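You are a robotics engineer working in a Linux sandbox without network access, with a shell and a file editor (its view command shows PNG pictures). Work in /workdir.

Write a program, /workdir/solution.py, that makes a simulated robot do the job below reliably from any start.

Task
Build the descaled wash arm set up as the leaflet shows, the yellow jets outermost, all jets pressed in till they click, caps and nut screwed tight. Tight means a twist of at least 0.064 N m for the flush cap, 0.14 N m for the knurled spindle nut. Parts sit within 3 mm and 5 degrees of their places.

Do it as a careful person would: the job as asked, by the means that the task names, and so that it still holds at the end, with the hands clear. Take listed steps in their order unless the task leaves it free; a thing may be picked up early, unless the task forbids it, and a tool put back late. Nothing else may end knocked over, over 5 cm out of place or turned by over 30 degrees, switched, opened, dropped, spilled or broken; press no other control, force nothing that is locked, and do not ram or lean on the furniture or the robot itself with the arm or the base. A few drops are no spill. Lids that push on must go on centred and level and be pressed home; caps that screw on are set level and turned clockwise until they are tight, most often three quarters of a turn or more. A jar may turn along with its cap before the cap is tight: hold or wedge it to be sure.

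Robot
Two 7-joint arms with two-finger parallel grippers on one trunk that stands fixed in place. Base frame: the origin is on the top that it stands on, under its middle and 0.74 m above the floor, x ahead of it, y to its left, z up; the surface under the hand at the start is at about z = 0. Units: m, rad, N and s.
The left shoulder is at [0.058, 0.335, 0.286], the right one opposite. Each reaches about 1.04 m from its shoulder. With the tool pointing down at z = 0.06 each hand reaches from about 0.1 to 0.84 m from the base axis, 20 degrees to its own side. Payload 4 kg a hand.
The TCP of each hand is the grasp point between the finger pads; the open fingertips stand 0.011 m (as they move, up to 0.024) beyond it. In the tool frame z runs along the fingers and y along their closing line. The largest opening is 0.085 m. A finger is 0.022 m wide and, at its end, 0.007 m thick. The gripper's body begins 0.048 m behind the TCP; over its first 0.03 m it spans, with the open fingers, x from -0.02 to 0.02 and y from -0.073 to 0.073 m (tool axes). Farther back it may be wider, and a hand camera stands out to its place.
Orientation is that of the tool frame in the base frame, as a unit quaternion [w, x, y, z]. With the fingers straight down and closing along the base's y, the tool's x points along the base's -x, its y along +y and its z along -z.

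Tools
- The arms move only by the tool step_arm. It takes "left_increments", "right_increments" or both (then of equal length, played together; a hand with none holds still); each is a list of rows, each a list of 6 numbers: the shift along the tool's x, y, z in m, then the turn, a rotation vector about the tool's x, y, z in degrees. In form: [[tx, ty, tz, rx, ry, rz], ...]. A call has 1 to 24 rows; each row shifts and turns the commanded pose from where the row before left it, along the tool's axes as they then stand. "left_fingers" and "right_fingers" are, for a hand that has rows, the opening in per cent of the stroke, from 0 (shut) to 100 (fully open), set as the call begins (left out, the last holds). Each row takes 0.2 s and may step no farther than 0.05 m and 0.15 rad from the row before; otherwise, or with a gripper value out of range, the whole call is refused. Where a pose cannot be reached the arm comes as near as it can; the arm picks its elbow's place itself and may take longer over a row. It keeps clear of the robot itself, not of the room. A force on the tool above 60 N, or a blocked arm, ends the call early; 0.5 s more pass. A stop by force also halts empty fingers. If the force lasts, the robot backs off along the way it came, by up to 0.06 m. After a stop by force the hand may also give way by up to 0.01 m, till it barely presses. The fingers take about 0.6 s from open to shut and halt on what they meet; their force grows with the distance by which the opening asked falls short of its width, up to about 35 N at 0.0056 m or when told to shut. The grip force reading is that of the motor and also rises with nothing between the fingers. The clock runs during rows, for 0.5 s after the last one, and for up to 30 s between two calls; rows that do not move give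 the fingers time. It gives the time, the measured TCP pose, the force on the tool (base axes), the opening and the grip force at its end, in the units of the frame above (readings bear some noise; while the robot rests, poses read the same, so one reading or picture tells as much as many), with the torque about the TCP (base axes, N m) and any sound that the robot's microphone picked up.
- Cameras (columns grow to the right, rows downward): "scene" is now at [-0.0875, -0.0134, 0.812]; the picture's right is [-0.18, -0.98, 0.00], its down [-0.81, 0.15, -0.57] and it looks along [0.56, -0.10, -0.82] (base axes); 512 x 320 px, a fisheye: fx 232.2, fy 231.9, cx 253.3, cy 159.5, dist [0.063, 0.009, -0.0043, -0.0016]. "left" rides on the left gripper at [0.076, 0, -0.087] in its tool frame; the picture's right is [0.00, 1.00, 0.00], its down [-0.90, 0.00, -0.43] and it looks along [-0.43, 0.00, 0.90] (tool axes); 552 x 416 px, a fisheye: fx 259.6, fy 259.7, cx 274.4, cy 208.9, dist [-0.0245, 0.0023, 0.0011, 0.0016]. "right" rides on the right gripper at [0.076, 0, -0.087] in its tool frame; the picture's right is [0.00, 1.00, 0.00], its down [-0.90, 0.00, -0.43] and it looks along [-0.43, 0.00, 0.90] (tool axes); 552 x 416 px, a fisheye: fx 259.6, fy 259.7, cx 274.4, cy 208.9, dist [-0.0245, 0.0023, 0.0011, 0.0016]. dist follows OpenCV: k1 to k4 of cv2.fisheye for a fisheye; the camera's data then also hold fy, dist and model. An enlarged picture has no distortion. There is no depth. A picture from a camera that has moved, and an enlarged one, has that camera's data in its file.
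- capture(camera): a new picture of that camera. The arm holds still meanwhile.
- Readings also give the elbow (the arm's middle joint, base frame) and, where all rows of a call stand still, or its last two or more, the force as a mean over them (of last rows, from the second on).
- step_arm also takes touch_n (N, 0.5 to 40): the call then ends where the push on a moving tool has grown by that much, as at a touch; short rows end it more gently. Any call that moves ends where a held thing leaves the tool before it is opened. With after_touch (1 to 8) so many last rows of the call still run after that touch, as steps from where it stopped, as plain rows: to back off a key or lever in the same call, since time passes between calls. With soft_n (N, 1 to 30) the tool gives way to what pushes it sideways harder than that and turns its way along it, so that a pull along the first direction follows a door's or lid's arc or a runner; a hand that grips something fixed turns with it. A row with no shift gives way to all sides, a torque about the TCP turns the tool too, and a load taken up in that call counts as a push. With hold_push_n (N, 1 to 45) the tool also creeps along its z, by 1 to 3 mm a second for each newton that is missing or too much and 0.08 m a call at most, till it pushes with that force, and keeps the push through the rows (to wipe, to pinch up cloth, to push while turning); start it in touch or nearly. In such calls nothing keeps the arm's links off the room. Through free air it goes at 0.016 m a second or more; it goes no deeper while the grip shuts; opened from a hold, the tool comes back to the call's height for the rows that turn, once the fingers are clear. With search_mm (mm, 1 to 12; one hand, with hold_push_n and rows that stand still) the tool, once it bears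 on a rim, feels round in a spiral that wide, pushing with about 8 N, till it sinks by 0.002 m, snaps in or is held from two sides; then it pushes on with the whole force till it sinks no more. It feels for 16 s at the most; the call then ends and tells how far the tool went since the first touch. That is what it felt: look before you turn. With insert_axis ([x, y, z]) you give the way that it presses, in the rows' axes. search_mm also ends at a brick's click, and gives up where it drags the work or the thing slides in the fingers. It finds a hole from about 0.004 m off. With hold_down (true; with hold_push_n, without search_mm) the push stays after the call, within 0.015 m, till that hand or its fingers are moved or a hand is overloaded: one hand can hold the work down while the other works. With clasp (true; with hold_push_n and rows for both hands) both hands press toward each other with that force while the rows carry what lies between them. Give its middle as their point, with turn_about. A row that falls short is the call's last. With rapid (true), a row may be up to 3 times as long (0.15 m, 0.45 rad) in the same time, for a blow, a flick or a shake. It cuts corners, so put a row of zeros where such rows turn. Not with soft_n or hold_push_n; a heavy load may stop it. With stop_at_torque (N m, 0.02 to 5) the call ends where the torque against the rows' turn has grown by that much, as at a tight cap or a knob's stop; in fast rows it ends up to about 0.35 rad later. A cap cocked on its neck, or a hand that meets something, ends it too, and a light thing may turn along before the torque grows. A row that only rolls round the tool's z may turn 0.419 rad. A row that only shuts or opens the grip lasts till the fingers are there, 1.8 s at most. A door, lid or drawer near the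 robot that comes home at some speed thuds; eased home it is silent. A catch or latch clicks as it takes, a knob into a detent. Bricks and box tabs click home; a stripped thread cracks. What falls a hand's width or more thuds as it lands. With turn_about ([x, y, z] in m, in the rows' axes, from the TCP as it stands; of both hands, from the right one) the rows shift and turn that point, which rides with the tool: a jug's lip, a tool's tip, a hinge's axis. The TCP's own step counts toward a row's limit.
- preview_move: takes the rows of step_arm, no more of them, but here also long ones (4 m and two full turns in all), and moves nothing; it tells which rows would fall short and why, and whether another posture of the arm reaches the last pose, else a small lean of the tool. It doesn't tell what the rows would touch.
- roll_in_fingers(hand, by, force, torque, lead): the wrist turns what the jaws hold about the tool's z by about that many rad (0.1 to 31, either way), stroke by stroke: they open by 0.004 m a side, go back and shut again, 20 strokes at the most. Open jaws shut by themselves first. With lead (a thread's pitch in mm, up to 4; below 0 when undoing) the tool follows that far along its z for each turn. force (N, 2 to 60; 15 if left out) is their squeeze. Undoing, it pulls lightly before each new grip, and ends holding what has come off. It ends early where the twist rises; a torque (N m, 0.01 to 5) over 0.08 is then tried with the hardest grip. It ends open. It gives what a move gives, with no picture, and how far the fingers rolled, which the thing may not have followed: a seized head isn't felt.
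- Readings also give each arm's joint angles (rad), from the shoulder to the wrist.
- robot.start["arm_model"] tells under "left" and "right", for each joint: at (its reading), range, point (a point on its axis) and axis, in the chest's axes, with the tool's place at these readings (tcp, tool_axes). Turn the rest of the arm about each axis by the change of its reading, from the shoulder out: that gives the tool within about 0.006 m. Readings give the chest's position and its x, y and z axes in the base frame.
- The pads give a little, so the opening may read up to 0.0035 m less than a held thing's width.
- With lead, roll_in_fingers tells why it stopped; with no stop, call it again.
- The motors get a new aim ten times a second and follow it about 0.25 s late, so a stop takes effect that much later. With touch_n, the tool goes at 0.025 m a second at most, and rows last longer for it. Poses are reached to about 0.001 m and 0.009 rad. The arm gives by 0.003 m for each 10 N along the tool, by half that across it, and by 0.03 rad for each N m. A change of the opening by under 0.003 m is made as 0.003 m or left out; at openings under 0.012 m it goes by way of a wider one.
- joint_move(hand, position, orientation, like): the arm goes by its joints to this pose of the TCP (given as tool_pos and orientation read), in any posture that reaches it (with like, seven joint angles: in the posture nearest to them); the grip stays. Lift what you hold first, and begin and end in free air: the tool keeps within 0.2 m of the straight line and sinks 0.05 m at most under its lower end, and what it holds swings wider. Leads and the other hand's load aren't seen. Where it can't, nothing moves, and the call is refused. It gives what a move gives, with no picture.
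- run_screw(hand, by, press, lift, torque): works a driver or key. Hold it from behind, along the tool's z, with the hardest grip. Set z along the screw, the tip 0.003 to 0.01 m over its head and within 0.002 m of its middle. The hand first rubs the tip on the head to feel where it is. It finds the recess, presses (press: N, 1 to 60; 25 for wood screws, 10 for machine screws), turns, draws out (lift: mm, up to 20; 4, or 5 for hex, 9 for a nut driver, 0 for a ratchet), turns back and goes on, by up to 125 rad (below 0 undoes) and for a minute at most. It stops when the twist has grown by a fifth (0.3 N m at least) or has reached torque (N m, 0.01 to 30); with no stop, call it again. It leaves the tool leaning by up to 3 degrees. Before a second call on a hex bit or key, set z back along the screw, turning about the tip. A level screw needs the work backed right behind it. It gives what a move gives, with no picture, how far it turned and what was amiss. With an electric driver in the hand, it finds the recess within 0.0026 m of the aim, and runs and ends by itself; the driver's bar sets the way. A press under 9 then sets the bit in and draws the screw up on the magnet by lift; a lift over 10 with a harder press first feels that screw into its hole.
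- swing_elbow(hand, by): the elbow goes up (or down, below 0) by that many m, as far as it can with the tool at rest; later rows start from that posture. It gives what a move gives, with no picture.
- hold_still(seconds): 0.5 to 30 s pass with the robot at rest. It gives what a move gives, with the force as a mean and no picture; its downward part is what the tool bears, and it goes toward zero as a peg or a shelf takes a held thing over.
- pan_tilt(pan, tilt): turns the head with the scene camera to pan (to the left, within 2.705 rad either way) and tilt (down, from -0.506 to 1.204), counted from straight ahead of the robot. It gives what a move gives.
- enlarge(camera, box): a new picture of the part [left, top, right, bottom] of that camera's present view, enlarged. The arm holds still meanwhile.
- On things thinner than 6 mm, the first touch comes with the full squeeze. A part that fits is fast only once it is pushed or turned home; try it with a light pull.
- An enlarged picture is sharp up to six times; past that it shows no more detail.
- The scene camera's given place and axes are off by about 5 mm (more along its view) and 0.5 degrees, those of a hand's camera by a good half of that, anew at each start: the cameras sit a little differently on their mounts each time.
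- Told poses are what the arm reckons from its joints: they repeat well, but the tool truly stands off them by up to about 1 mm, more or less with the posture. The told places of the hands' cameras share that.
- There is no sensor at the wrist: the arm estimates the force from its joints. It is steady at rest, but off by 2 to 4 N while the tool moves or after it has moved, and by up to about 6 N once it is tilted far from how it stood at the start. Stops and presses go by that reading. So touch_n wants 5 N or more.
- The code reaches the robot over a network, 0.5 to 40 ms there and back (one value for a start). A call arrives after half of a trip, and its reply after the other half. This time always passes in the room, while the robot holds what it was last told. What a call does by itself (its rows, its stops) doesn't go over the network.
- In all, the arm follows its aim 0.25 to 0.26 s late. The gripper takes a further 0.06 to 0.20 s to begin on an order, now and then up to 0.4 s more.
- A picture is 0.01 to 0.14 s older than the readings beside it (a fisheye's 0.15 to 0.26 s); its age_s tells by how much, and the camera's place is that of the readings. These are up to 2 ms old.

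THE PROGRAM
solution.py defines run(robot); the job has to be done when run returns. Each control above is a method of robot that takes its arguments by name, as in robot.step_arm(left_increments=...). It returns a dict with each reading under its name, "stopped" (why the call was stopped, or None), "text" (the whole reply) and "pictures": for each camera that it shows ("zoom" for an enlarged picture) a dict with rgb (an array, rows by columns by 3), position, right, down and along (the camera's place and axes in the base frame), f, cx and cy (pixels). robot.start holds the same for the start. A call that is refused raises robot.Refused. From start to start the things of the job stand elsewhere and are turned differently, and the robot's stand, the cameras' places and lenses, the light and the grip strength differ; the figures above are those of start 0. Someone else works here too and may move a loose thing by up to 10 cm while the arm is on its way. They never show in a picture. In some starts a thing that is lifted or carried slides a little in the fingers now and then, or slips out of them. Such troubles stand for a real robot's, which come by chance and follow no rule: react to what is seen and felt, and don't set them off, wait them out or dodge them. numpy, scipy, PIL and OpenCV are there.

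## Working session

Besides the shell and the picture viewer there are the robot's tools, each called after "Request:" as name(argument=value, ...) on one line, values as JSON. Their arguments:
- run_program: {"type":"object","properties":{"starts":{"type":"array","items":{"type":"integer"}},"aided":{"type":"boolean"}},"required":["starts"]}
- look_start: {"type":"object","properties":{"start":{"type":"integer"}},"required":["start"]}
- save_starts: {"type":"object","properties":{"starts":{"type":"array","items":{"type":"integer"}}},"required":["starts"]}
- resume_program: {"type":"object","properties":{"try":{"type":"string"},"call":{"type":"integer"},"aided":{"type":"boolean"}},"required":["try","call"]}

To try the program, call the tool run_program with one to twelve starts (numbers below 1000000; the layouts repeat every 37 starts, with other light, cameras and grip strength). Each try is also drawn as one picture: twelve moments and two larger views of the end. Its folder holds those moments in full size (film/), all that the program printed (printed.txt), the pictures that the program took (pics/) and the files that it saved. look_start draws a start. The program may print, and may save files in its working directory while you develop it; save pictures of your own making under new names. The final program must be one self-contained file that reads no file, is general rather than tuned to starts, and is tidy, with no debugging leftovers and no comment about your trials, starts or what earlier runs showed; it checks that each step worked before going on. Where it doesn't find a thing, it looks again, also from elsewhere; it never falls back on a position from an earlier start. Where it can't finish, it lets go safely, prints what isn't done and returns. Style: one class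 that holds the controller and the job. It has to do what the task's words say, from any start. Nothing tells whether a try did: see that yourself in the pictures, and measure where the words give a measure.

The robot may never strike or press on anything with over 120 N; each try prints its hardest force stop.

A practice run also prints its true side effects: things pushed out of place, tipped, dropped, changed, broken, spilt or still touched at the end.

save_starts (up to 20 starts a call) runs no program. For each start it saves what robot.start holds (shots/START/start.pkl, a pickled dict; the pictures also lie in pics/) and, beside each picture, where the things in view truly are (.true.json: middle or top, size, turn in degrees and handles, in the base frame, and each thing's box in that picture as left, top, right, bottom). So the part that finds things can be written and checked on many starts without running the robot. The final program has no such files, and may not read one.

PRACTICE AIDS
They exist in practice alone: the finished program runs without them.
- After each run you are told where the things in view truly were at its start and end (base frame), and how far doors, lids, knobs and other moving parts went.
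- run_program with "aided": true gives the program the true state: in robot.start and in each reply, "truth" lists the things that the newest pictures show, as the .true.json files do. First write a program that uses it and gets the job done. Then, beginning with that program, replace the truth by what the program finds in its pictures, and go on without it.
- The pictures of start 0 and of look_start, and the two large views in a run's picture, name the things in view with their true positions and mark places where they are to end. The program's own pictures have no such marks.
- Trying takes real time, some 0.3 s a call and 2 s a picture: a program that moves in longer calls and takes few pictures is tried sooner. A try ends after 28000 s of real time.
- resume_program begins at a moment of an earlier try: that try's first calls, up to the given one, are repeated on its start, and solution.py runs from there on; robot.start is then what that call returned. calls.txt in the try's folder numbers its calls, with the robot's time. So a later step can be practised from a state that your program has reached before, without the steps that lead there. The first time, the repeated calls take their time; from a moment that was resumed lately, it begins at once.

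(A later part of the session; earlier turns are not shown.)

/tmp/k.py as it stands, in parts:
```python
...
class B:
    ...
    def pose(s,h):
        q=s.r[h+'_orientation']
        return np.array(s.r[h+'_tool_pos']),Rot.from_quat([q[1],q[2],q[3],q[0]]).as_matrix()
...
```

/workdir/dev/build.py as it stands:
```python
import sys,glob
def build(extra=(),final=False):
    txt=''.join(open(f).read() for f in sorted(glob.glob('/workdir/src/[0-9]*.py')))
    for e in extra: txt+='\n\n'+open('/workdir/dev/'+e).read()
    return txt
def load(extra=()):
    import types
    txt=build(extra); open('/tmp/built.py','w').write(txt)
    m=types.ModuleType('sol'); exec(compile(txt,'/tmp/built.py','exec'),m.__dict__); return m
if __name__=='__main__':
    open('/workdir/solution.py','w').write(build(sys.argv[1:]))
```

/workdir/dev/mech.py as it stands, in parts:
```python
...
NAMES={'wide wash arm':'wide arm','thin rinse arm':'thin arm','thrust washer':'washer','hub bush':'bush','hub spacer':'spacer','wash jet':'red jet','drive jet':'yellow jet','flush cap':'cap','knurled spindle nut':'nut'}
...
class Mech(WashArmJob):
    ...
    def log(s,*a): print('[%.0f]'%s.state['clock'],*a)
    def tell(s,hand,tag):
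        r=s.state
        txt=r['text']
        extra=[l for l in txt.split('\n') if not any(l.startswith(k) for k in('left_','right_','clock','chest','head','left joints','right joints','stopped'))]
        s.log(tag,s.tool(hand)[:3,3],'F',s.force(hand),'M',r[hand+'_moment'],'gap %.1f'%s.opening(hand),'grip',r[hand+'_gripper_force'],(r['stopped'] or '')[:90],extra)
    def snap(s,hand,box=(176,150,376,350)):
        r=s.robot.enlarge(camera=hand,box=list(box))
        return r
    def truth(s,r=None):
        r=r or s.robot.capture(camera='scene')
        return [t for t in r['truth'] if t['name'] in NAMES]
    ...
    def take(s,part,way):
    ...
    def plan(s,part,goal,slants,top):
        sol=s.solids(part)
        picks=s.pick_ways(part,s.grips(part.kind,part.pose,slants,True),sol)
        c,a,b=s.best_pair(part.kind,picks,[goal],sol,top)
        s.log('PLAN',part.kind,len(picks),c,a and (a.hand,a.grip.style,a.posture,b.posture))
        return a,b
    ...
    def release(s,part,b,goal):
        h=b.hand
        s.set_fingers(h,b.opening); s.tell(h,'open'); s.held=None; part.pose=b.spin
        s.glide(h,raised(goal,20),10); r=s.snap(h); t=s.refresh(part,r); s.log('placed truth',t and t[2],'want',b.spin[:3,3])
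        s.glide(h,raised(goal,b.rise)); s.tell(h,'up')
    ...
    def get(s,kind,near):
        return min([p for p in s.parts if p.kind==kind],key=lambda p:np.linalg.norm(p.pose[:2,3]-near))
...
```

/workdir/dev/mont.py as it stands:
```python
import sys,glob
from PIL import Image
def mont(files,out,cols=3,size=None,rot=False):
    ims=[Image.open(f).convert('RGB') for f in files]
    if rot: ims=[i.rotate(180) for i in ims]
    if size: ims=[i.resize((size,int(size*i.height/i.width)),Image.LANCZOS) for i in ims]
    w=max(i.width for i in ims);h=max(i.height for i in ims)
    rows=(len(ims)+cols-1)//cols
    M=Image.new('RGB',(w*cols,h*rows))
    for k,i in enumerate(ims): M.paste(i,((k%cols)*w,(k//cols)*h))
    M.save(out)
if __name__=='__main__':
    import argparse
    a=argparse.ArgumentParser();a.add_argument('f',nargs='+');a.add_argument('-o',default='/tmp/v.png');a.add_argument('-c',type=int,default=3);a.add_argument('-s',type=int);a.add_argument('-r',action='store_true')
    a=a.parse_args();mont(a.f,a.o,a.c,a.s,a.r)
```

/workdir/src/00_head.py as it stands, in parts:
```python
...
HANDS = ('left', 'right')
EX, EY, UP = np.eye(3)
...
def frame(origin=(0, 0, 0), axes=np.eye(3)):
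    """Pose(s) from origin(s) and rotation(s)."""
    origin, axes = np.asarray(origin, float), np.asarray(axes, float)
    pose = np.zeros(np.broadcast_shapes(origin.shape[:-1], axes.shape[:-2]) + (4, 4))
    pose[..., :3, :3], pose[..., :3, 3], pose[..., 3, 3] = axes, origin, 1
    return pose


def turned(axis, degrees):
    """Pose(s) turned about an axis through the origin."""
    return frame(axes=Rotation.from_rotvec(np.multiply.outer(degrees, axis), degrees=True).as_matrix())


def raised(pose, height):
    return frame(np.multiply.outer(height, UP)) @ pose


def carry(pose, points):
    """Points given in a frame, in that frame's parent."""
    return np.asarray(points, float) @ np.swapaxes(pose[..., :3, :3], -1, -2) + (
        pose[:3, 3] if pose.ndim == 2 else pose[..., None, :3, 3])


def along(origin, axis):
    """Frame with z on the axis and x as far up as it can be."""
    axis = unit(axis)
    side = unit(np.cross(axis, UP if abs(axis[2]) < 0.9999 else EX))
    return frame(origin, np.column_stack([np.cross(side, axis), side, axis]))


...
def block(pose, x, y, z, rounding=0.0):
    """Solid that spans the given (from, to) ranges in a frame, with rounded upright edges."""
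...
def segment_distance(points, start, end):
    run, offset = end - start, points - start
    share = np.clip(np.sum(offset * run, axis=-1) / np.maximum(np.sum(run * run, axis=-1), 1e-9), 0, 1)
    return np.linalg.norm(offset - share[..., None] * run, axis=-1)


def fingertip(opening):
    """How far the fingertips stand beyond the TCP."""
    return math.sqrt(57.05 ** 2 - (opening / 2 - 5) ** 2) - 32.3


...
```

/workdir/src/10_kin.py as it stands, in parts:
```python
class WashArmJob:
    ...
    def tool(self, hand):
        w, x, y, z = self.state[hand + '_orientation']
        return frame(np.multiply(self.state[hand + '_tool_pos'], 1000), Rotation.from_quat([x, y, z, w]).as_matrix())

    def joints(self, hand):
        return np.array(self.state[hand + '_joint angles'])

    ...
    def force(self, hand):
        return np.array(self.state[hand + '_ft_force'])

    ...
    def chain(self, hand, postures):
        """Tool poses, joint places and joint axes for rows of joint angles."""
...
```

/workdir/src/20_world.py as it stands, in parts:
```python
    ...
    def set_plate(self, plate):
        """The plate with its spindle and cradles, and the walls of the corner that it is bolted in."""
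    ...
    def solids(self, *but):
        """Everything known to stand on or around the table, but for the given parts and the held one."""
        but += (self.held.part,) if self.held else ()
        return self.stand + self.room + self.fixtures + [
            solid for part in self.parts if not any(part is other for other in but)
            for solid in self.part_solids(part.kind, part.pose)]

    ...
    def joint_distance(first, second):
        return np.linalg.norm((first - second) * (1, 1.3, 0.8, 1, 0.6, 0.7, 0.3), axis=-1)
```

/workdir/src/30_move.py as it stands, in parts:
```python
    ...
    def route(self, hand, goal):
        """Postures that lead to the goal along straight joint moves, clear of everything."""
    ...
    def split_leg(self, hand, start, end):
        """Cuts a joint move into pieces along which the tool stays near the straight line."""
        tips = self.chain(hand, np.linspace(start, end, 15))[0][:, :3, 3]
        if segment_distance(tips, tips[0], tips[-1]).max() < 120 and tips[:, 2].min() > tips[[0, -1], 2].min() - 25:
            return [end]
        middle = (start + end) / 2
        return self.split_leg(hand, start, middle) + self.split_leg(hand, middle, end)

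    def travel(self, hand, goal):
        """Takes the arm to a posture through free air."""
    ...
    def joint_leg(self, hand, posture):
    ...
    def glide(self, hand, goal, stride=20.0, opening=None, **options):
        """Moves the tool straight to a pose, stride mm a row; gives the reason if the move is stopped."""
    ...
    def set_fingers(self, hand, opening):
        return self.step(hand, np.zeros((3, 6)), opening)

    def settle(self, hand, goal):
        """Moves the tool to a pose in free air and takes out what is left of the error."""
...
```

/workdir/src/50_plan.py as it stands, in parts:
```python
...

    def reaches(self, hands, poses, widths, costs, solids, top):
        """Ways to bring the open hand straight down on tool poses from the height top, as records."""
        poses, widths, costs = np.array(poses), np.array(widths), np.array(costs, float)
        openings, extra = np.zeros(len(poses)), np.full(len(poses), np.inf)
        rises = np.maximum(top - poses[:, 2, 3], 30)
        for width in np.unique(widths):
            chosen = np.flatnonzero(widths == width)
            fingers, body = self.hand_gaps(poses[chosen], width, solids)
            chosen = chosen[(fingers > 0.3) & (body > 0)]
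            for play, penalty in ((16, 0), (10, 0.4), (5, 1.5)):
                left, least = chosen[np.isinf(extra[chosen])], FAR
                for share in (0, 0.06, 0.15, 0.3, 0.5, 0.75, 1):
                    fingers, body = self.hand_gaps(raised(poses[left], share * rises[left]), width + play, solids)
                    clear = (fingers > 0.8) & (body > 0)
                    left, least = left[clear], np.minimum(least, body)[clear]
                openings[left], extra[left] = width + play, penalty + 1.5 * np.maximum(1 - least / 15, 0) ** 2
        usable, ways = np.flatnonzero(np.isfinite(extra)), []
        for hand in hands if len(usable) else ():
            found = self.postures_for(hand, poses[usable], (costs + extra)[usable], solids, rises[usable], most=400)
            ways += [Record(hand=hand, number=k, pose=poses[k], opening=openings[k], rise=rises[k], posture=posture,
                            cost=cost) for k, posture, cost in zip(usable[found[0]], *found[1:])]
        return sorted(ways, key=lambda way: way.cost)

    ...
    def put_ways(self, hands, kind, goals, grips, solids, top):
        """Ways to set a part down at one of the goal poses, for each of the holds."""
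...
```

```bash
cd /workdir && python3 - <<'E'
import re
p='src/50_plan.py'; t=open(p).read()
t=t.replace("def reaches(self, hands, poses, widths, costs, solids, top):","def reaches(self, hands, poses, widths, costs, solids, top, plays=((16, 0), (10, 0.4), (5, 1.5))):")
t=t.replace("for play, penalty in ((16, 0), (10, 0.4), (5, 1.5)):","for play, penalty in plays:")
t+='''    def press_ways(self, spot, opening, slants, solids, top, hands=HANDS):
        """Ways to bring the fingertips down on a spot."""
        poses, costs = [], []
        for slant, yaw, flip in itertools.product(slants, range(0, 360, 15), (0, 180)):
            if slant or not flip:
                axes = turned(UP, yaw) @ turned(EY, slant + 180)
                poses.append(frame(spot) @ axes @ frame((11 if slant else 0, 0, -fingertip(opening))) @ turned(UP, flip))
                costs.append(slant / 20)
        return self.reaches(hands, poses, [opening] * len(poses), costs, solids, top, plays=[(0, 0)])

'''
open(p,'w').write(t)
E
cat >> dev/mech.py <<'E'
def all_truth(s,start=0):
    import json
    seen={}
    for c in ['scene','right','left']:
        for t in json.load(open(f'/workdir/shots/{start}/pics/000_{c}.true.json'))['things']:
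            if t['name'] in NAMES: seen[(t['name'],tuple(t['centre']))]=t
    s.set_plate(frame((259.6,-19.8,0)))
    s.fixtures=[block(s.plate,(265,420),(-240,240),(0,320))]
    s.parts=[Record(kind=k,pose=p) for k,p in map(from_truth,seen.values())]
def push_test(s,h,steps,fmax,d=1.5):
    for k in range(steps):
        s.glide(h,raised(s.tool(h),-d),d); s.tell(h,'push')
        if s.force(h)[2]>fmax: break
def press_test(s,part,spot,opening,slants,top,hand,depth,fmax=50):
    ws=s.press_ways(spot,opening,slants,s.solids(part),top,[hand])
    w=min(ws,key=lambda w:w.cost+0.3*s.joint_distance(w.posture,s.joints(hand)))
    s.log('press plan',len(ws),w.cost,w.pose[:3,2],w.pose[:3,3])
    s.travel(hand,w.posture); s.set_fingers(hand,opening); s.settle(hand,raised(w.pose,w.rise))
    s.glide(hand,raised(w.pose,depth+3),8,touch_n=12); s.tell(hand,'near')
    push_test(s,hand,26,fmax,2.0); s.snap(hand)
    s.glide(hand,raised(w.pose,w.rise+15)); s.tell(hand,'up')
E
cat > dev/m2.py <<'E'
def run(robot):
    s=Mech(robot); h='left'; all_truth(s); P=s.plate; s.parked='right'
    s.get('washer',(531,340)).pose=raised(P,30); s.get('wide arm',(0,0)).pose=raised(P,38); b=s.get('bush',(406,424)); b.pose=raised(P,43)
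    push_test(s,h,4,12)
    s.set_fingers(h,46); s.glide(h,raised(s.tool(h),105))
    press_test(s,b,carry(P,(0,0,70)),16,(20,25,30,35),190,h,18)
    print([t for t in s.truth() if 'bush' in t['name'] or 'wide' in t['name']])
    j=s.get('yellow jet',(163,-90)); goal=P@frame((0,-132,59))
    a,w=s.plan(j,goal,(30,37,45,52,60),115); s.take(j,a); h=a.hand
    g=w.spin@s.held.grip; s.travel(h,w.posture); s.settle(h,raised(g,12)); s.tell(h,'over'); s.snap(h)
    push_test(s,h,14,15,1.0); s.log('rest',(s.tool(h)-g)[:3,3]); s.snap(h)
    s.release(j,w,g)
    press_test(s,j,carry(goal,(0,0,26)),0,(0,),150,h,9)
    print([t for t in s.truth(s.snap(h)) if 'drive' in t['name']])
    c=s.get('cap',(315,-443)); goal=P@frame((0,-178,59))
    a,w=s.plan(c,goal,(0,),115); s.take(c,a); h=a.hand
    g=w.spin@s.held.grip; s.travel(h,w.posture); s.settle(h,raised(g,12)); s.tell(h,'over'); s.snap(h)
    push_test(s,h,20,6,1.0); s.log('rest',(s.tool(h)-g)[:3,3]); print([t for t in s.truth(s.snap(h)) if 'cap' in t['name']])
E
python3 dev/build.py mech.py m2.py
```

```text
(no output)
```

Request:
resume_program(try="011_start0", call=63, aided=true)

```text
start 0: the program crashed; ended at 170 s after 59 calls; force stops 0; side effects: wa jet0 is still touched; picture: runs/014_start0/film.png
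truly, at the start (base frame, m): wide wash arm middle [0.373, -0.03, 0.029], turned -93.0 degrees; thin rinse arm middle [0.443, -0.034, 0.026], turned -93.0 degrees; thrust washer middle [0.531, 0.34, 0.004], turned -180.0 degrees; thrust washer middle [0.171, 0.4, 0.004], turned 118.0 degrees; hub bush middle [0.406, 0.424, 0.014], turned 34.0 degrees; hub bush middle [0.238, 0.294, 0.022], turned 85.0 degrees; hub spacer middle [0.567, 0.177, 0.012], turned 72.0 degrees; drive jet middle [0.163, -0.09, 0.01], turned -24.0 degrees; wash jet middle [0.259, -0.137, 0.02], turned 116.0 degrees; wash jet middle [0.453, -0.434, 0.01], turned 115.0 degrees; wash jet middle [0.254, -0.205, 0.02], turned -86.0 degrees; wash jet middle [0.251, -0.057, 0.02], turned 156.0 degrees; drive jet middle [0.39, -0.314, 0.018], turned -131.0 degrees; flush cap middle [0.403, -0.429, 0.009], turned 18.0 degrees; flush cap middle [0.315, -0.443, 0.009], turned 100.0 degrees; knurled spindle nut middle [0.1, 0.07, 0.011], turned 51.0 degrees
truly, at the end (base frame, m): wide wash arm middle [0.26, -0.019, 0.053], turned -90.0 degrees; thin rinse arm middle [0.443, -0.034, 0.026], turned -93.0 degrees; thrust washer middle [0.171, 0.4, 0.004], turned 118.0 degrees; hub bush middle [0.26, -0.019, 0.058], turned 79.0 degrees; hub bush middle [0.238, 0.294, 0.022], turned 85.0 degrees; hub spacer middle [0.567, 0.177, 0.012], turned 72.0 degrees; drive jet middle [0.163, -0.09, 0.075], turned 2.0 degrees; wash jet middle [0.259, -0.137, 0.02], turned 116.0 degrees; drive jet middle [0.39, -0.314, 0.018], turned -131.0 degrees; flush cap middle [0.403, -0.429, 0.009], turned 18.0 degrees; flush cap middle [0.315, -0.443, 0.009], turned 100.0 degrees; knurled spindle nut middle [0.1, 0.07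, 0.011], turned 51.0 degrees; blue arm rest middle [0.405, -0.031, 0.007], turned -93.0 degrees; blue jet board middle [0.345, -0.32, 0.01], turned -90.0 degrees; blue hub board middle [0.345, 0.28, 0.012], turned -90.0 degrees; leaflet middle [0.626, -0.105, 0.133], turned -96.0 degrees
push [261.4 -20.   97.5] F [1.1 4.1 4.6] M [0.11, -0.05, -0.01] gap 12.9 grip 1.2 stopped in row 1 (left hand): the held thing left the tool; the commanded pose is now the  []
[133] push [261.7 -21.3  97.7] F [1.6 0.4 7.5] M [0.12, 0.0, -0.11] gap 15.5 grip 0.3  []
[134] push [261.8 -21.4  97.6] F [ 0.5  1.6 11.8] M [0.21, 0.07, -0.09] gap 15.8 grip 0.7  []
[135] push [261.9 -21.5  97.5] F [ 0.   2.4 16.5] M [0.3, 0.09, -0.07] gap 15.8 grip 1.2  []
[137] up [259.1 -19.8 198.7] F [ 0.5  0.  -0.7] M [0.05, -0.08, -0.12] gap 15.5 grip 0.0  []
[{'name': 'wide wash arm', 'centre': [0.26, -0.019, 0.053], 'size': [0.4, 0.046, 0.03], 'yaw': -90.0, 'tilt': 0, 'foot_top_z': [0.038, 0.068]}, {'name': 'hub bush', 'centre': [0.26, -0.019, 0.058], 'size': [0.03, 0.03, 0.027], 'yaw': 79.0, 'tilt': 0, 'foot_top_z': [0.044, 0.071]}, {'name': 'hub bush', 'centre': [0.238, 0.294, 0.022], 'size': [0.03, 0.03, 0.027], 'yaw': 85.0, 'tilt': 0, 'foot_top_z': [0.008, 0.035]}]
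[137] PLAN yellow jet 12 4.6726465336380505 ('right', (60, 1), array([ 0.29,  0.53, -0.38,  2.28, -0.43,  0.67,  2.46]), array([-0.06,  0.76,  0.01,  2.01, -0.63,  1.34, -0.24]))
[164] above [176.8 -96.6  39.5] F [-2.1  1.   1.3] M [-0.38, -0.45, -0.05] gap 34.7 grip 0.1  []
[166] down [176.4 -96.   28.4] F [-1.1  1.3  2.3] M [-0.43, -0.53, 0.1] gap 34.7 grip 0.0  []
[167] shut [176.4 -95.9  28.4] F [-1.1  1.3  2.2] M [-0.44, -0.53, 0.11] gap 18.8 grip 34.9  []
[170] lifted [177.1 -96.3  93.6] F [-3.  -0.3 -0.3] M [0.0, -0.51, -0.31] gap 18.8 grip 34.5  []
[170] held truth {'name': 'drive jet', 'centre': [0.163, -0.09, 0.075], 'size': [0.019, 0.019, 0.026], 'yaw': 2.0, 'tilt': 90, 'foot_top_z': [0.065, 0.084]} expected [151.7  -85.3   74.76] [ 0.91 -0.4  -0.  ] true [150.01 -90.45  74.5 ]
[170] refused it found no way there; nothing moved
[170] refused it found no way there; nothing moved
[170] refused it found no way there; nothing moved
Traceback (most recent call last):
  File "solution.py", line 788, in run
    g=w.spin@s.held.grip; s.travel(h,w.posture); s.settle(h,raised(g,12)); s.tell(h,'over'); s.snap(h)
                          ~~~~~~~~^^^^^^^^^^^^^
  File "solution.py", line 453, in travel
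    raise Trouble(f'the {hand} arm finds no way')
<run_path>.Trouble: the right arm finds no way
```

```bash
cd /workdir && cut -c1-240 runs/014_start0/printed.txt; tail -5 runs/014_start0/calls.txt; python3 dev/mont.py runs/014_start0/pics/*zoom*.png -c 4 -s 450
```

```text
[103] push [262.9 -18.7 105.7] F [-0.8 -4.7  3.6] M [0.26, -0.41, -0.08] gap 30.0 grip 35.0  []
[104] push [262.9 -18.7 105.7] F [-1.2 -3.6  8. ] M [0.29, -0.39, -0.09] gap 30.0 grip 35.0  []
[105] push [263.  -18.7 105.7] F [-1.3 -3.2 10.5] M [0.33, -0.38, -0.09] gap 30.0 grip 34.6  []
[105] push [263.  -18.7 105.7] F [-1.5 -2.9 12.7] M [0.32, -0.36, -0.08] gap 30.0 grip 34.8  []
[109] press plan 373 2.589987779037487 [-0.41 -0.11 -0.91] [260.04 -19.68  97.01]
[115] near [259.9 -19.7 118.3] F [ 0.2 -1.   0.4] M [0.13, -0.19, -0.04] gap 15.8 grip 0.2  []
[115] push [260.2 -19.9 116. ] F [ 0.1 -1.4  0.5] M [0.18, -0.21, -0.11] gap 15.8 grip 0.1  []
[116] push [260.5 -19.8 114.6] F [-0.3 -1.4  1. ] M [0.23, -0.3, -0.06] gap 15.8 grip 0.1  []
[117] push [260.7 -20.1 113.7] F [-0.3 -1.3  3.4] M [0.18, -0.36, -0.07] gap 15.8 grip 0.0  []
[118] push [260.8 -20.2 113.6] F [-1.2 -0.2  8.3] M [0.21, -0.33, -0.07] gap 15.8 grip 0.0  []
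[118] push [260.8 -20.2 113.6] F [-1.7  0.7 12.9] M [0.24, -0.31, -0.07] gap 15.8 grip 0.1  []
[119] push [260.7 -20.1 110.6] F [-1.9  0.9 11.6] M [0.19, -0.43, -0.02] gap 15.8 grip 1.6  []
[120] push [260.5 -20.1 110.3] F [-1.5  1.6 14.5] M [0.17, -0.45, -0.03] gap 15.8 grip 0.5  []
[120] push [260.9 -20.2 109.3] F [-1.8  0.4 15.6] M [0.25, -0.31, -0.07] gap 15.8 grip 0.4  []
[121] push [260.7 -20.2 108.8] F [-1.3  0.5 19.2] M [0.19, -0.31, -0.1] gap 15.8 grip 0.4  []
[122] push [260.9 -20.5 107.8] F [-0.7  2.6 21.4] M [0.18, -0.32, -0.08] gap 15.8 grip 1.0  []
[122] push [261.1 -20.6 106.5] F [-0.6  3.1 23.9] M [0.21, -0.26, -0.09] gap 16.5 grip 1.3  []
[123] push [260.5 -20.1 104.4] F [-1.6  0.6 20.7] M [0.11, -0.1, -0.02] gap 15.8 grip 0.6  []
[124] push [260.8 -20.5 102.5] F [-0.6  3.  23.8] M [0.06, -0.28, 0.03] gap 15.8 grip 0.8  []
[125] push [260.4 -20.5  99.9] F [-1.5  2.1 22.3] M [0.11, -0.27, 0.02] gap 15.8 grip 1.0  []
[125] push [260.5 -20.3  98.3] F [-1.6  1.9 22.5] M [0.16, -0.14, -0.06] gap 15.8 grip 0.6  []
[126] push [260.4 -20.3  97.2] F [-0.3  2.5 24. ] M [0.24, -0.14, 0.0] gap 15.8 grip 1.1  []
[127] push [260.4 -20.2  97.2] F [-0.8  1.6 28. ] M [0.27, -0.14, 0.0] gap 15.8 grip 1.4  []
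[127] push [260.5 -20.3  97.1] F [-1.2  2.2 32. ] M [0.31, -0.12, -0.02] gap 16.5 grip 1.5  []
[128] push [260.6 -20.4  97.1] F [-1.8  3.2 37. ] M [0.35, -0.11, -0.01] gap 16.5 grip 2.5  []
[129] push [260.6 -20.5  97. ] F [-2.3  4.  41.5] M [0.38, -0.09, 0.02] gap 16.8 grip 3.4  []
[130] push [260.7 -20.6  97. ] F [-2.8  4.9 46. ] M [0.42, -0.06, 0.04] gap 16.8 grip 3.4  []
[131] push [260.7 -20.4  97. ] F [-3.4  6.2 50. ] M [0.36, -0.08, 0.05] gap 15.5 grip 12.5  []
[132] push [261.4 -20.   97.5] F [1.1 4.1 4.6] M [0.11, -0.05, -0.01] gap 12.9 grip 1.2 stopped in row 1 (left hand): the held thing left the tool; the commanded pose is now the  []
[133] push [261.7 -21.3  97.7] F [1.6 0.4 7.5] M [0.12, 0.0, -0.11] gap 15.5 grip 0.3  []
[134] push [261.8 -21.4  97.6] F [ 0.5  1.6 11.8] M [0.21, 0.07, -0.09] gap 15.8 grip 0.7  []
[135] push [261.9 -21.5  97.5] F [ 0.   2.4 16.5] M [0.3, 0.09, -0.07] gap 15.8 grip 1.2  []
[137] up [259.1 -19.8 198.7] F [ 0.5  0.  -0.7] M [0.05, -0.08, -0.12] gap 15.5 grip 0.0  []
[{'name': 'wide wash arm', 'centre': [0.26, -0.019, 0.053], 'size': [0.4, 0.046, 0.03], 'yaw': -90.0, 'tilt': 0, 'foot_top_z': [0.038, 0.068]}, {'name': 'hub bush', 'centre': [0.26, -0.019, 0.058], 'size': [0.03, 0.03, 0.027], 'yaw': 79.0, 
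[137] PLAN yellow jet 12 4.6726465336380505 ('right', (60, 1), array([ 0.29,  0.53, -0.38,  2.28, -0.43,  0.67,  2.46]), array([-0.06,  0.76,  0.01,  2.01, -0.63,  1.34, -0.24]))
[164] above [176.8 -96.6  39.5] F [-2.1  1.   1.3] M [-0.38, -0.45, -0.05] gap 34.7 grip 0.1  []
[166] down [176.4 -96.   28.4] F [-1.1  1.3  2.3] M [-0.43, -0.53, 0.1] gap 34.7 grip 0.0  []
[167] shut [176.4 -95.9  28.4] F [-1.1  1.3  2.2] M [-0.44, -0.53, 0.11] gap 18.8 grip 34.9  []
[170] lifted [177.1 -96.3  93.6] F [-3.  -0.3 -0.3] M [0.0, -0.51, -0.31] gap 18.8 grip 34.5  []
[170] held truth {'name': 'drive jet', 'centre': [0.163, -0.09, 0.075], 'size': [0.019, 0.019, 0.026], 'yaw': 2.0, 'tilt': 90, 'foot_top_z': [0.065, 0.084]} expected [151.7  -85.3   74.76] [ 0.91 -0.4  -0.  ] true [150.01 -90.45  74.5 ]
[170] refused it found no way there; nothing moved
[170] refused it found no way there; nothing moved
[170] refused it found no way there; nothing moved
Traceback (most recent call last):
  File "solution.py", line 788, in run
    g=w.spin@s.held.grip; s.travel(h,w.posture); s.settle(h,raised(g,12)); s.tell(h,'over'); s.snap(h)
                          ~~~~~~~~^^^^^^^^^^^^^
  File "solution.py", line 453, in travel
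    raise Trouble(f'the {hand} arm finds no way')
<run_path>.Trouble: the right arm finds no way
115 165.5 s step_arm
116 167.0 s step_arm
117 168.9 s step_arm
118 169.9 s hold_still
119 169.9 s enlarge
```

View /tmp/v.png

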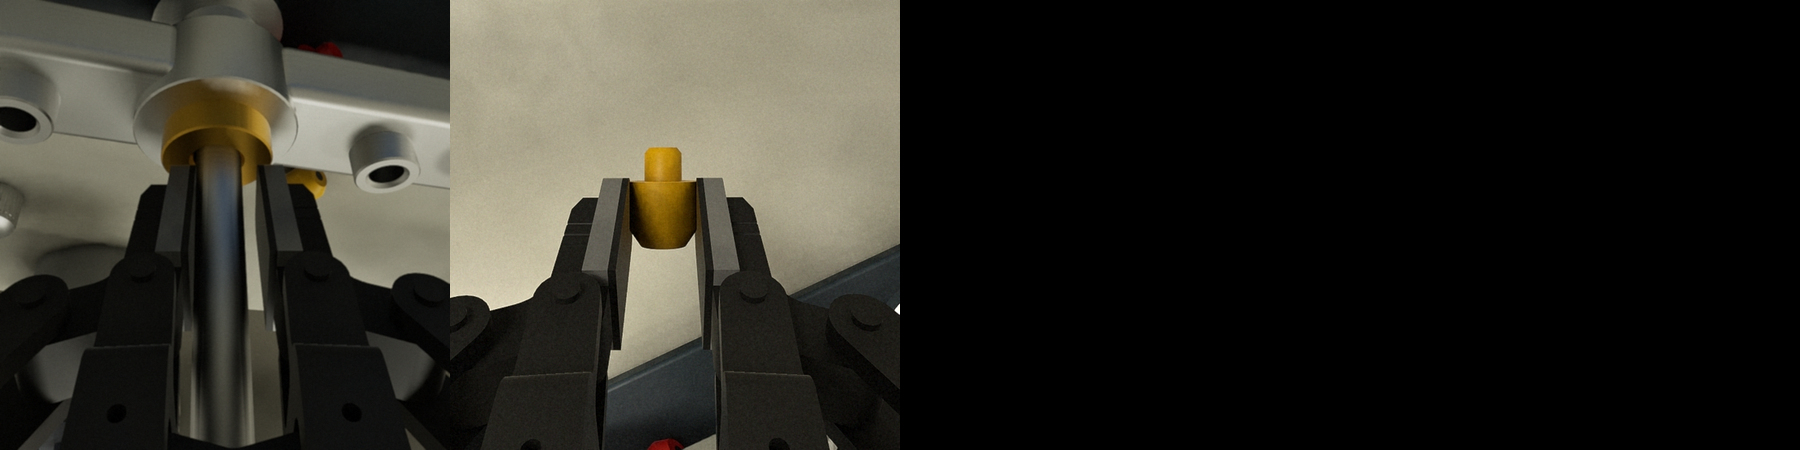

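```bash
cd /workdir && cat > dev/m3.py <<'E'
def run(robot):
    s=Mech(robot); h='right'; all_truth(s); P=s.plate; s.parked='left'
    s.get('washer',(531,340)).pose=raised(P,30); s.get('wide arm',(0,0)).pose=raised(P,38); b=s.get('bush',(406,424)); b.pose=raised(P,43)
    j=s.get('yellow jet',(163,-90)); goal=P@frame((0,-132,59))
    s.held=Record(hand=h,part=j,grip=np.linalg.inv(along((151.7,-85.3,74.76),(0.91,-0.4,0)))@s.tool(h))
    q=np.array([-0.06,  0.76,  0.01,  2.01, -0.63,  1.34, -0.24])
    print(s.joints(h),s.joints('left'),s.tool('left')[:3,3])
    path=s.route(h,q); print(path)
    a=s.joints(h)
    print(s.chain(h,np.linspace(a,path[0],8))[0][:,:3,3])
    for share in (1,0.75,0.5,0.25,0.1):
        ok=s.joint_leg(h,a+share*(path[0]-a)); print(share,ok)
        if ok: break
    print(s.joints(h))
    for p in path:
        ok=s.joint_leg(h,p); print(ok,s.joints(h),p)
E
python3 dev/build.py mech.py m3.py; python3 dev/mont.py runs/014_start0/film.png -c 1
```

```text
(no output)
```

Request:
resume_program(try="014_start0", call=119, aided=true)

```text
start 0: the program ran to its end; ended at 181 s after 4 calls; force stops 0; side effects: wa jet0 is still touched; picture: runs/015_start0/film.png
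truly, at the start (base frame, m): wide wash arm middle [0.373, -0.03, 0.029], turned -93.0 degrees; thin rinse arm middle [0.443, -0.034, 0.026], turned -93.0 degrees; thrust washer middle [0.531, 0.34, 0.004], turned -180.0 degrees; thrust washer middle [0.171, 0.4, 0.004], turned 118.0 degrees; hub bush middle [0.406, 0.424, 0.014], turned 34.0 degrees; hub bush middle [0.238, 0.294, 0.022], turned 85.0 degrees; hub spacer middle [0.567, 0.177, 0.012], turned 72.0 degrees; drive jet middle [0.163, -0.09, 0.01], turned -24.0 degrees; wash jet middle [0.259, -0.137, 0.02], turned 116.0 degrees; wash jet middle [0.453, -0.434, 0.01], turned 115.0 degrees; wash jet middle [0.254, -0.205, 0.02], turned -86.0 degrees; wash jet middle [0.251, -0.057, 0.02], turned 156.0 degrees; drive jet middle [0.39, -0.314, 0.018], turned -131.0 degrees; flush cap middle [0.403, -0.429, 0.009], turned 18.0 degrees; flush cap middle [0.315, -0.443, 0.009], turned 100.0 degrees; knurled spindle nut middle [0.1, 0.07, 0.011], turned 51.0 degrees
truly, at the end (base frame, m): wide wash arm middle [0.26, -0.019, 0.053], turned -90.0 degrees; thin rinse arm middle [0.443, -0.034, 0.026], turned -93.0 degrees; thrust washer middle [0.26, -0.02, 0.034], turned 105.0 degrees; thrust washer middle [0.171, 0.4, 0.004], turned 118.0 degrees; hub bush middle [0.26, -0.019, 0.058], turned 79.0 degrees; hub bush middle [0.238, 0.294, 0.022], turned 85.0 degrees; hub spacer middle [0.567, 0.177, 0.012], turned 72.0 degrees; drive jet middle [0.261, -0.153, 0.127], turned -45.0 degrees; wash jet middle [0.259, -0.137, 0.02], turned 116.0 degrees; wash jet middle [0.254, -0.205, 0.02], turned -86.0 degrees; wash jet middle [0.251, -0.057, 0.02], turned 156.0 degrees; flush cap middle [0.403, -0.429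, 0.009], turned 18.0 degrees; flush cap middle [0.315, -0.443, 0.009], turned 100.0 degrees; knurled spindle nut middle [0.1, 0.07, 0.011], turned 51.0 degrees; blue jet board middle [0.345, -0.32, 0.01], turned -90.0 degrees; blue arm rest middle [0.405, -0.031, 0.007], turned -93.0 degrees
[ 0.26  0.55 -0.43  2.28 -0.39  0.66  2.41] [ 0.65 -0.31 -2.32  1.3  -0.03  1.6  -0.82] [-347.7  326.5  396.2]
[array([-0.06,  0.64,  0.01,  1.99, -0.62,  1.45, -0.32]), array([-0.06,  0.76,  0.01,  2.01, -0.63,  1.34, -0.24])]
[[ 176.79  -96.5    93.66]
 [ 187.59 -106.9   102.08]
 [ 198.99 -116.22  112.78]
 [ 211.47 -124.96  125.5 ]
 [ 225.32 -133.68  140.01]
 [ 240.62 -143.06  156.1 ]
 [ 257.24 -153.72  173.59]
 [ 274.84 -166.26  192.29]]
[170] refused it found no way there; nothing moved
1 False
0.75 True
[ 0.02  0.62 -0.09  2.06 -0.56  1.26  0.37]
True [-0.06  0.64  0.01  2.   -0.62  1.45 -0.32] [-0.06  0.64  0.01  1.99 -0.62  1.45 -0.32]
True [-0.07  0.76  0.    2.01 -0.63  1.33 -0.24] [-0.06  0.76  0.01  2.01 -0.63  1.34 -0.24]
```

View /tmp/v.png

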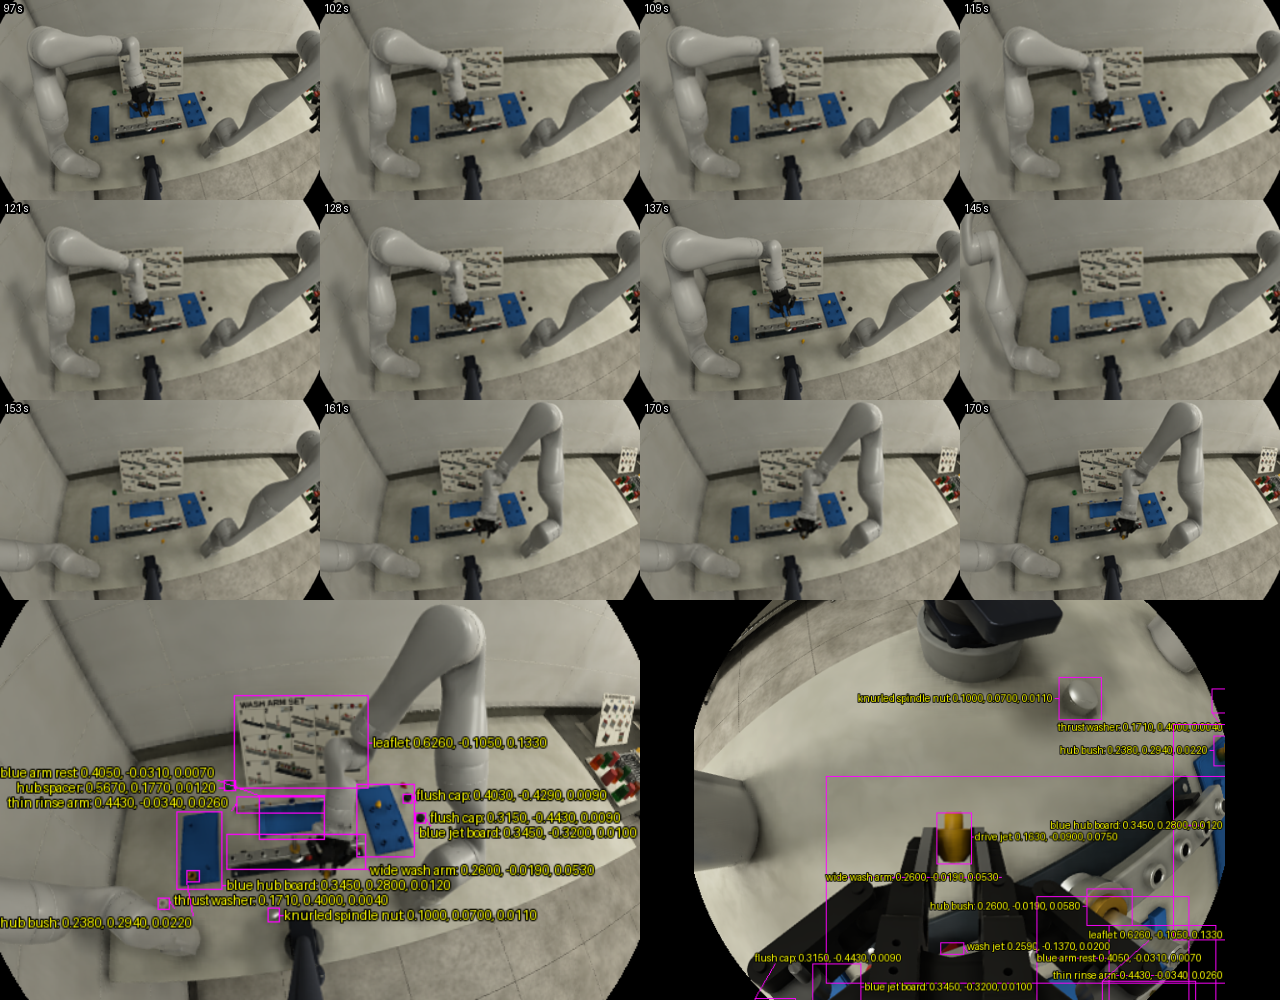

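```bash
cd /workdir && python3 - <<'E'
p='src/30_move.py'; t=open(p).read()
t=t.replace("""        if segment_distance(tips, tips[0], tips[-1]).max() < 120 and tips[:, 2].min() > tips[[0, -1], 2].min() - 25:
""","""        if (np.abs(end - start).max() < 1.9 and segment_distance(tips, tips[0], tips[-1]).max() < 120
                and tips[:, 2].min() > tips[[0, -1], 2].min() - 25):
""")
open(p,'w').write(t)
E
cat > dev/m3.py <<'E'
def run(robot):
    s=Mech(robot); h='right'; all_truth(s); P=s.plate; s.parked='left'
    print([t for t in robot.start['truth'] if t['name'] not in NAMES])
    s.get('washer',(531,340)).pose=raised(P,30); s.get('wide arm',(0,0)).pose=raised(P,38); b=s.get('bush',(406,424)); b.pose=raised(P,43)
    j=s.get('yellow jet',(163,-90)); goal=P@frame((0.2,-131.6,59))
    s.held=Record(hand=h,part=j,grip=np.linalg.inv(along((151.7,-85.3,74.76),(0.91,-0.4,0)))@s.tool(h))
    ws=s.put_ways([h],j.kind,[goal],[Record(hold=s.held.grip,width=19)],s.solids(),115)
    w=min(ws,key=lambda w:w.cost+0.3*s.joint_distance(w.posture,s.joints(h)))
    g=w.spin@s.held.grip; s.travel(h,w.posture); s.settle(h,raised(g,12)); s.tell(h,'over'); r=s.snap(h); print([t for t in s.truth(r) if 'drive' in t['name']])
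    push_test(s,h,14,15,1.0); s.log('rest',(s.tool(h)-g)[:3,3]); s.snap(h)
    s.release(j,w,g)
    press_test(s,j,carry(goal,(0,0,26)),0,(0,),150,h,9,45)
    print([t for t in s.truth(s.snap(h)) if 'drive' in t['name']])
    c=s.get('cap',(315,-443)); goal=P@frame((0.2,-177.6,59))
    a,w=s.plan(c,goal,(0,),115); s.take(c,a); h=a.hand
    g=w.spin@s.held.grip; s.travel(h,w.posture); s.settle(h,raised(g,12)); s.tell(h,'over'); s.snap(h)
    push_test(s,h,20,6,1.0); s.log('rest',(s.tool(h)-g)[:3,3]); print([t for t in s.truth(s.snap(h)) if 'cap' in t['name']])
E
python3 dev/build.py mech.py m3.py
```

```text
(no output)
```

Request:
resume_program(try="014_start0", call=119, aided=true)

```text
start 0: the program ran to its end; ended at 240 s after 72 calls; force stops 0; side effects: wa cap1 is still touched; picture: runs/016_start0/film.png
truly, at the start (base frame, m): wide wash arm middle [0.373, -0.03, 0.029], turned -93.0 degrees; thin rinse arm middle [0.443, -0.034, 0.026], turned -93.0 degrees; thrust washer middle [0.531, 0.34, 0.004], turned -180.0 degrees; thrust washer middle [0.171, 0.4, 0.004], turned 118.0 degrees; hub bush middle [0.406, 0.424, 0.014], turned 34.0 degrees; hub bush middle [0.238, 0.294, 0.022], turned 85.0 degrees; hub spacer middle [0.567, 0.177, 0.012], turned 72.0 degrees; drive jet middle [0.163, -0.09, 0.01], turned -24.0 degrees; wash jet middle [0.259, -0.137, 0.02], turned 116.0 degrees; wash jet middle [0.453, -0.434, 0.01], turned 115.0 degrees; wash jet middle [0.254, -0.205, 0.02], turned -86.0 degrees; wash jet middle [0.251, -0.057, 0.02], turned 156.0 degrees; drive jet middle [0.39, -0.314, 0.018], turned -131.0 degrees; flush cap middle [0.403, -0.429, 0.009], turned 18.0 degrees; flush cap middle [0.315,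 -0.443, 0.009], turned 100.0 degrees; knurled spindle nut middle [0.1, 0.07, 0.011], turned 51.0 degrees
truly, at the end (base frame, m): wide wash arm middle [0.26, -0.019, 0.053], turned -90.0 degrees; thin rinse arm middle [0.443, -0.034, 0.026], turned -93.0 degrees; thrust washer middle [0.171, 0.4, 0.004], turned 118.0 degrees; hub bush middle [0.26, -0.019, 0.058], turned 79.0 degrees; hub bush middle [0.238, 0.294, 0.022], turned 85.0 degrees; hub spacer middle [0.567, 0.177, 0.012], turned 72.0 degrees; drive jet middle [0.259, -0.151, 0.072], turned -45.0 degrees; wash jet middle [0.453, -0.434, 0.01], turned 115.0 degrees; wash jet middle [0.251, -0.057, 0.02], turned 156.0 degrees; drive jet middle [0.39, -0.314, 0.018], turned -131.0 degrees; flush cap middle [0.403, -0.429, 0.009], turned 18.0 degrees; flush cap middle [0.26, -0.197, 0.074], turned 146.0 degrees; knurled spindle nut middle [0.1, 0.07, 0.011], turned 51.0 degrees; blue jet board middle [0.345, -0.32, 0.01], turned -90.0 degrees; blue arm rest middle [0.405, -0.031, 0.007], turned -93.0 degrees; leaflet middle [0.626, -0.105, 0.133], turned -96.0 degrees
 109.1] F [-3.6 -3.4 29.8] M [-0.13, 0.07, -0.03] gap 0.0 grip 24.9  []
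[214] push [ 259.2 -150.4  109. ] F [-4.7 -2.9 35.7] M [-0.07, 0.03, -0.02] gap 0.0 grip 24.8  []
[214] push [ 259.2 -150.4  109. ] F [-5.2 -3.7 42. ] M [-0.1, 0.07, -0.02] gap 0.0 grip 24.8  []
[215] push [ 259.2 -150.4  108.9] F [-6.1 -4.6 49.3] M [-0.13, 0.07, -0.03] gap 0.0 grip 24.9  []
[216] up [ 260.1 -152.6  149.7] F [-0.2  0.4 -0.9] M [-0.1, -0.07, -0.23] gap 0.0 grip 24.7  []
[{'name': 'drive jet', 'centre': [0.259, -0.151, 0.072], 'size': [0.019, 0.019, 0.026], 'yaw': -45.0, 'tilt': 0, 'foot_top_z': [0.059, 0.085]}]
[216] PLAN cap 383 1.409298171540399 ('right', (0, 0), array([-1.21,  0.6 , -1.1 ,  2.3 ,  0.84,  0.73, -0.5 ]), array([-0.47,  0.46, -1.37,  2.34,  0.65,  0.81, -0.57]))
[224] above [ 318.6 -442.5   39. ] F [-1.2 -0.4  0.8] M [0.14, -0.29, 0.05] gap 44.6 grip 0.2  []
[226] down [ 317.3 -443.    26.9] F [-0.4  0.4  0.8] M [0.03, -0.12, -0.01] gap 44.6 grip 0.0  []
[227] shut [ 317.1 -443.    27.8] F [-0.4  0.4  1.3] M [0.05, -0.16, -0.08] gap 27.7 grip 34.8  []
[230] lifted [ 318.2 -442.8   96.9] F [ 0.3  0.2 -2.6] M [0.06, -0.16, -0.18] gap 27.7 grip 34.6  []
[230] held truth {'name': 'flush cap', 'centre': [0.316, -0.443, 0.078], 'size': [0.028, 0.028, 0.018], 'yaw': 101.0, 'tilt': 0, 'foot_top_z': [0.069, 0.087]} expected [ 316.1 -442.8   69.1] [-0. -0.  1.] true [ 316. -443.   69.]
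[235] over [ 261.3 -195.8   98.6] F [-2.4  0.2  0.5] M [-0.03, -0.4, 0.08] gap 27.7 grip 35.2  []
[236] push [ 261.4 -195.5   97.1] F [-2.7 -0.5  1.1] M [0.09, -0.44, 0.12] gap 27.7 grip 34.8  []
[236] push [ 261.1 -195.5   96. ] F [-2.3 -0.8  1. ] M [0.12, -0.38, 0.14] gap 27.7 grip 35.0  []
[237] push [ 261.2 -195.5   95. ] F [-0.9 -1.1  1.5] M [0.21, -0.25, 0.14] gap 27.7 grip 35.2  []
[238] push [ 260.9 -195.3   93.9] F [-1.3 -0.3  2.5] M [0.11, -0.32, 0.13] gap 27.7 grip 34.7  []
[238] push [ 261.4 -195.3   93.4] F [-1.  -0.4  2.5] M [0.15, -0.32, 0.12] gap 27.7 grip 34.7  []
[239] push [ 261.3 -195.5   92.9] F [-1.7 -1.5  4.9] M [0.25, -0.27, 0.07] gap 27.7 grip 34.8  []
[240] push [ 261.2 -195.5   92.8] F [-1.5 -1.7  6.3] M [0.24, -0.24, 0.08] gap 27.7 grip 34.5  []
[240] rest [-0.08  0.42  6.  ]
[{'name': 'flush cap', 'centre': [0.403, -0.429, 0.009], 'size': [0.028, 0.028, 0.018], 'yaw': 18.0, 'tilt': 0, 'foot_top_z': [0.0, 0.018]}, {'name': 'flush cap', 'centre': [0.26, -0.197, 0.074], 'size': [0.028, 0.028, 0.018], 'yaw': 146.0, 'tilt': 0, 'foot_top_z': [0.065, 0.083]}]
```

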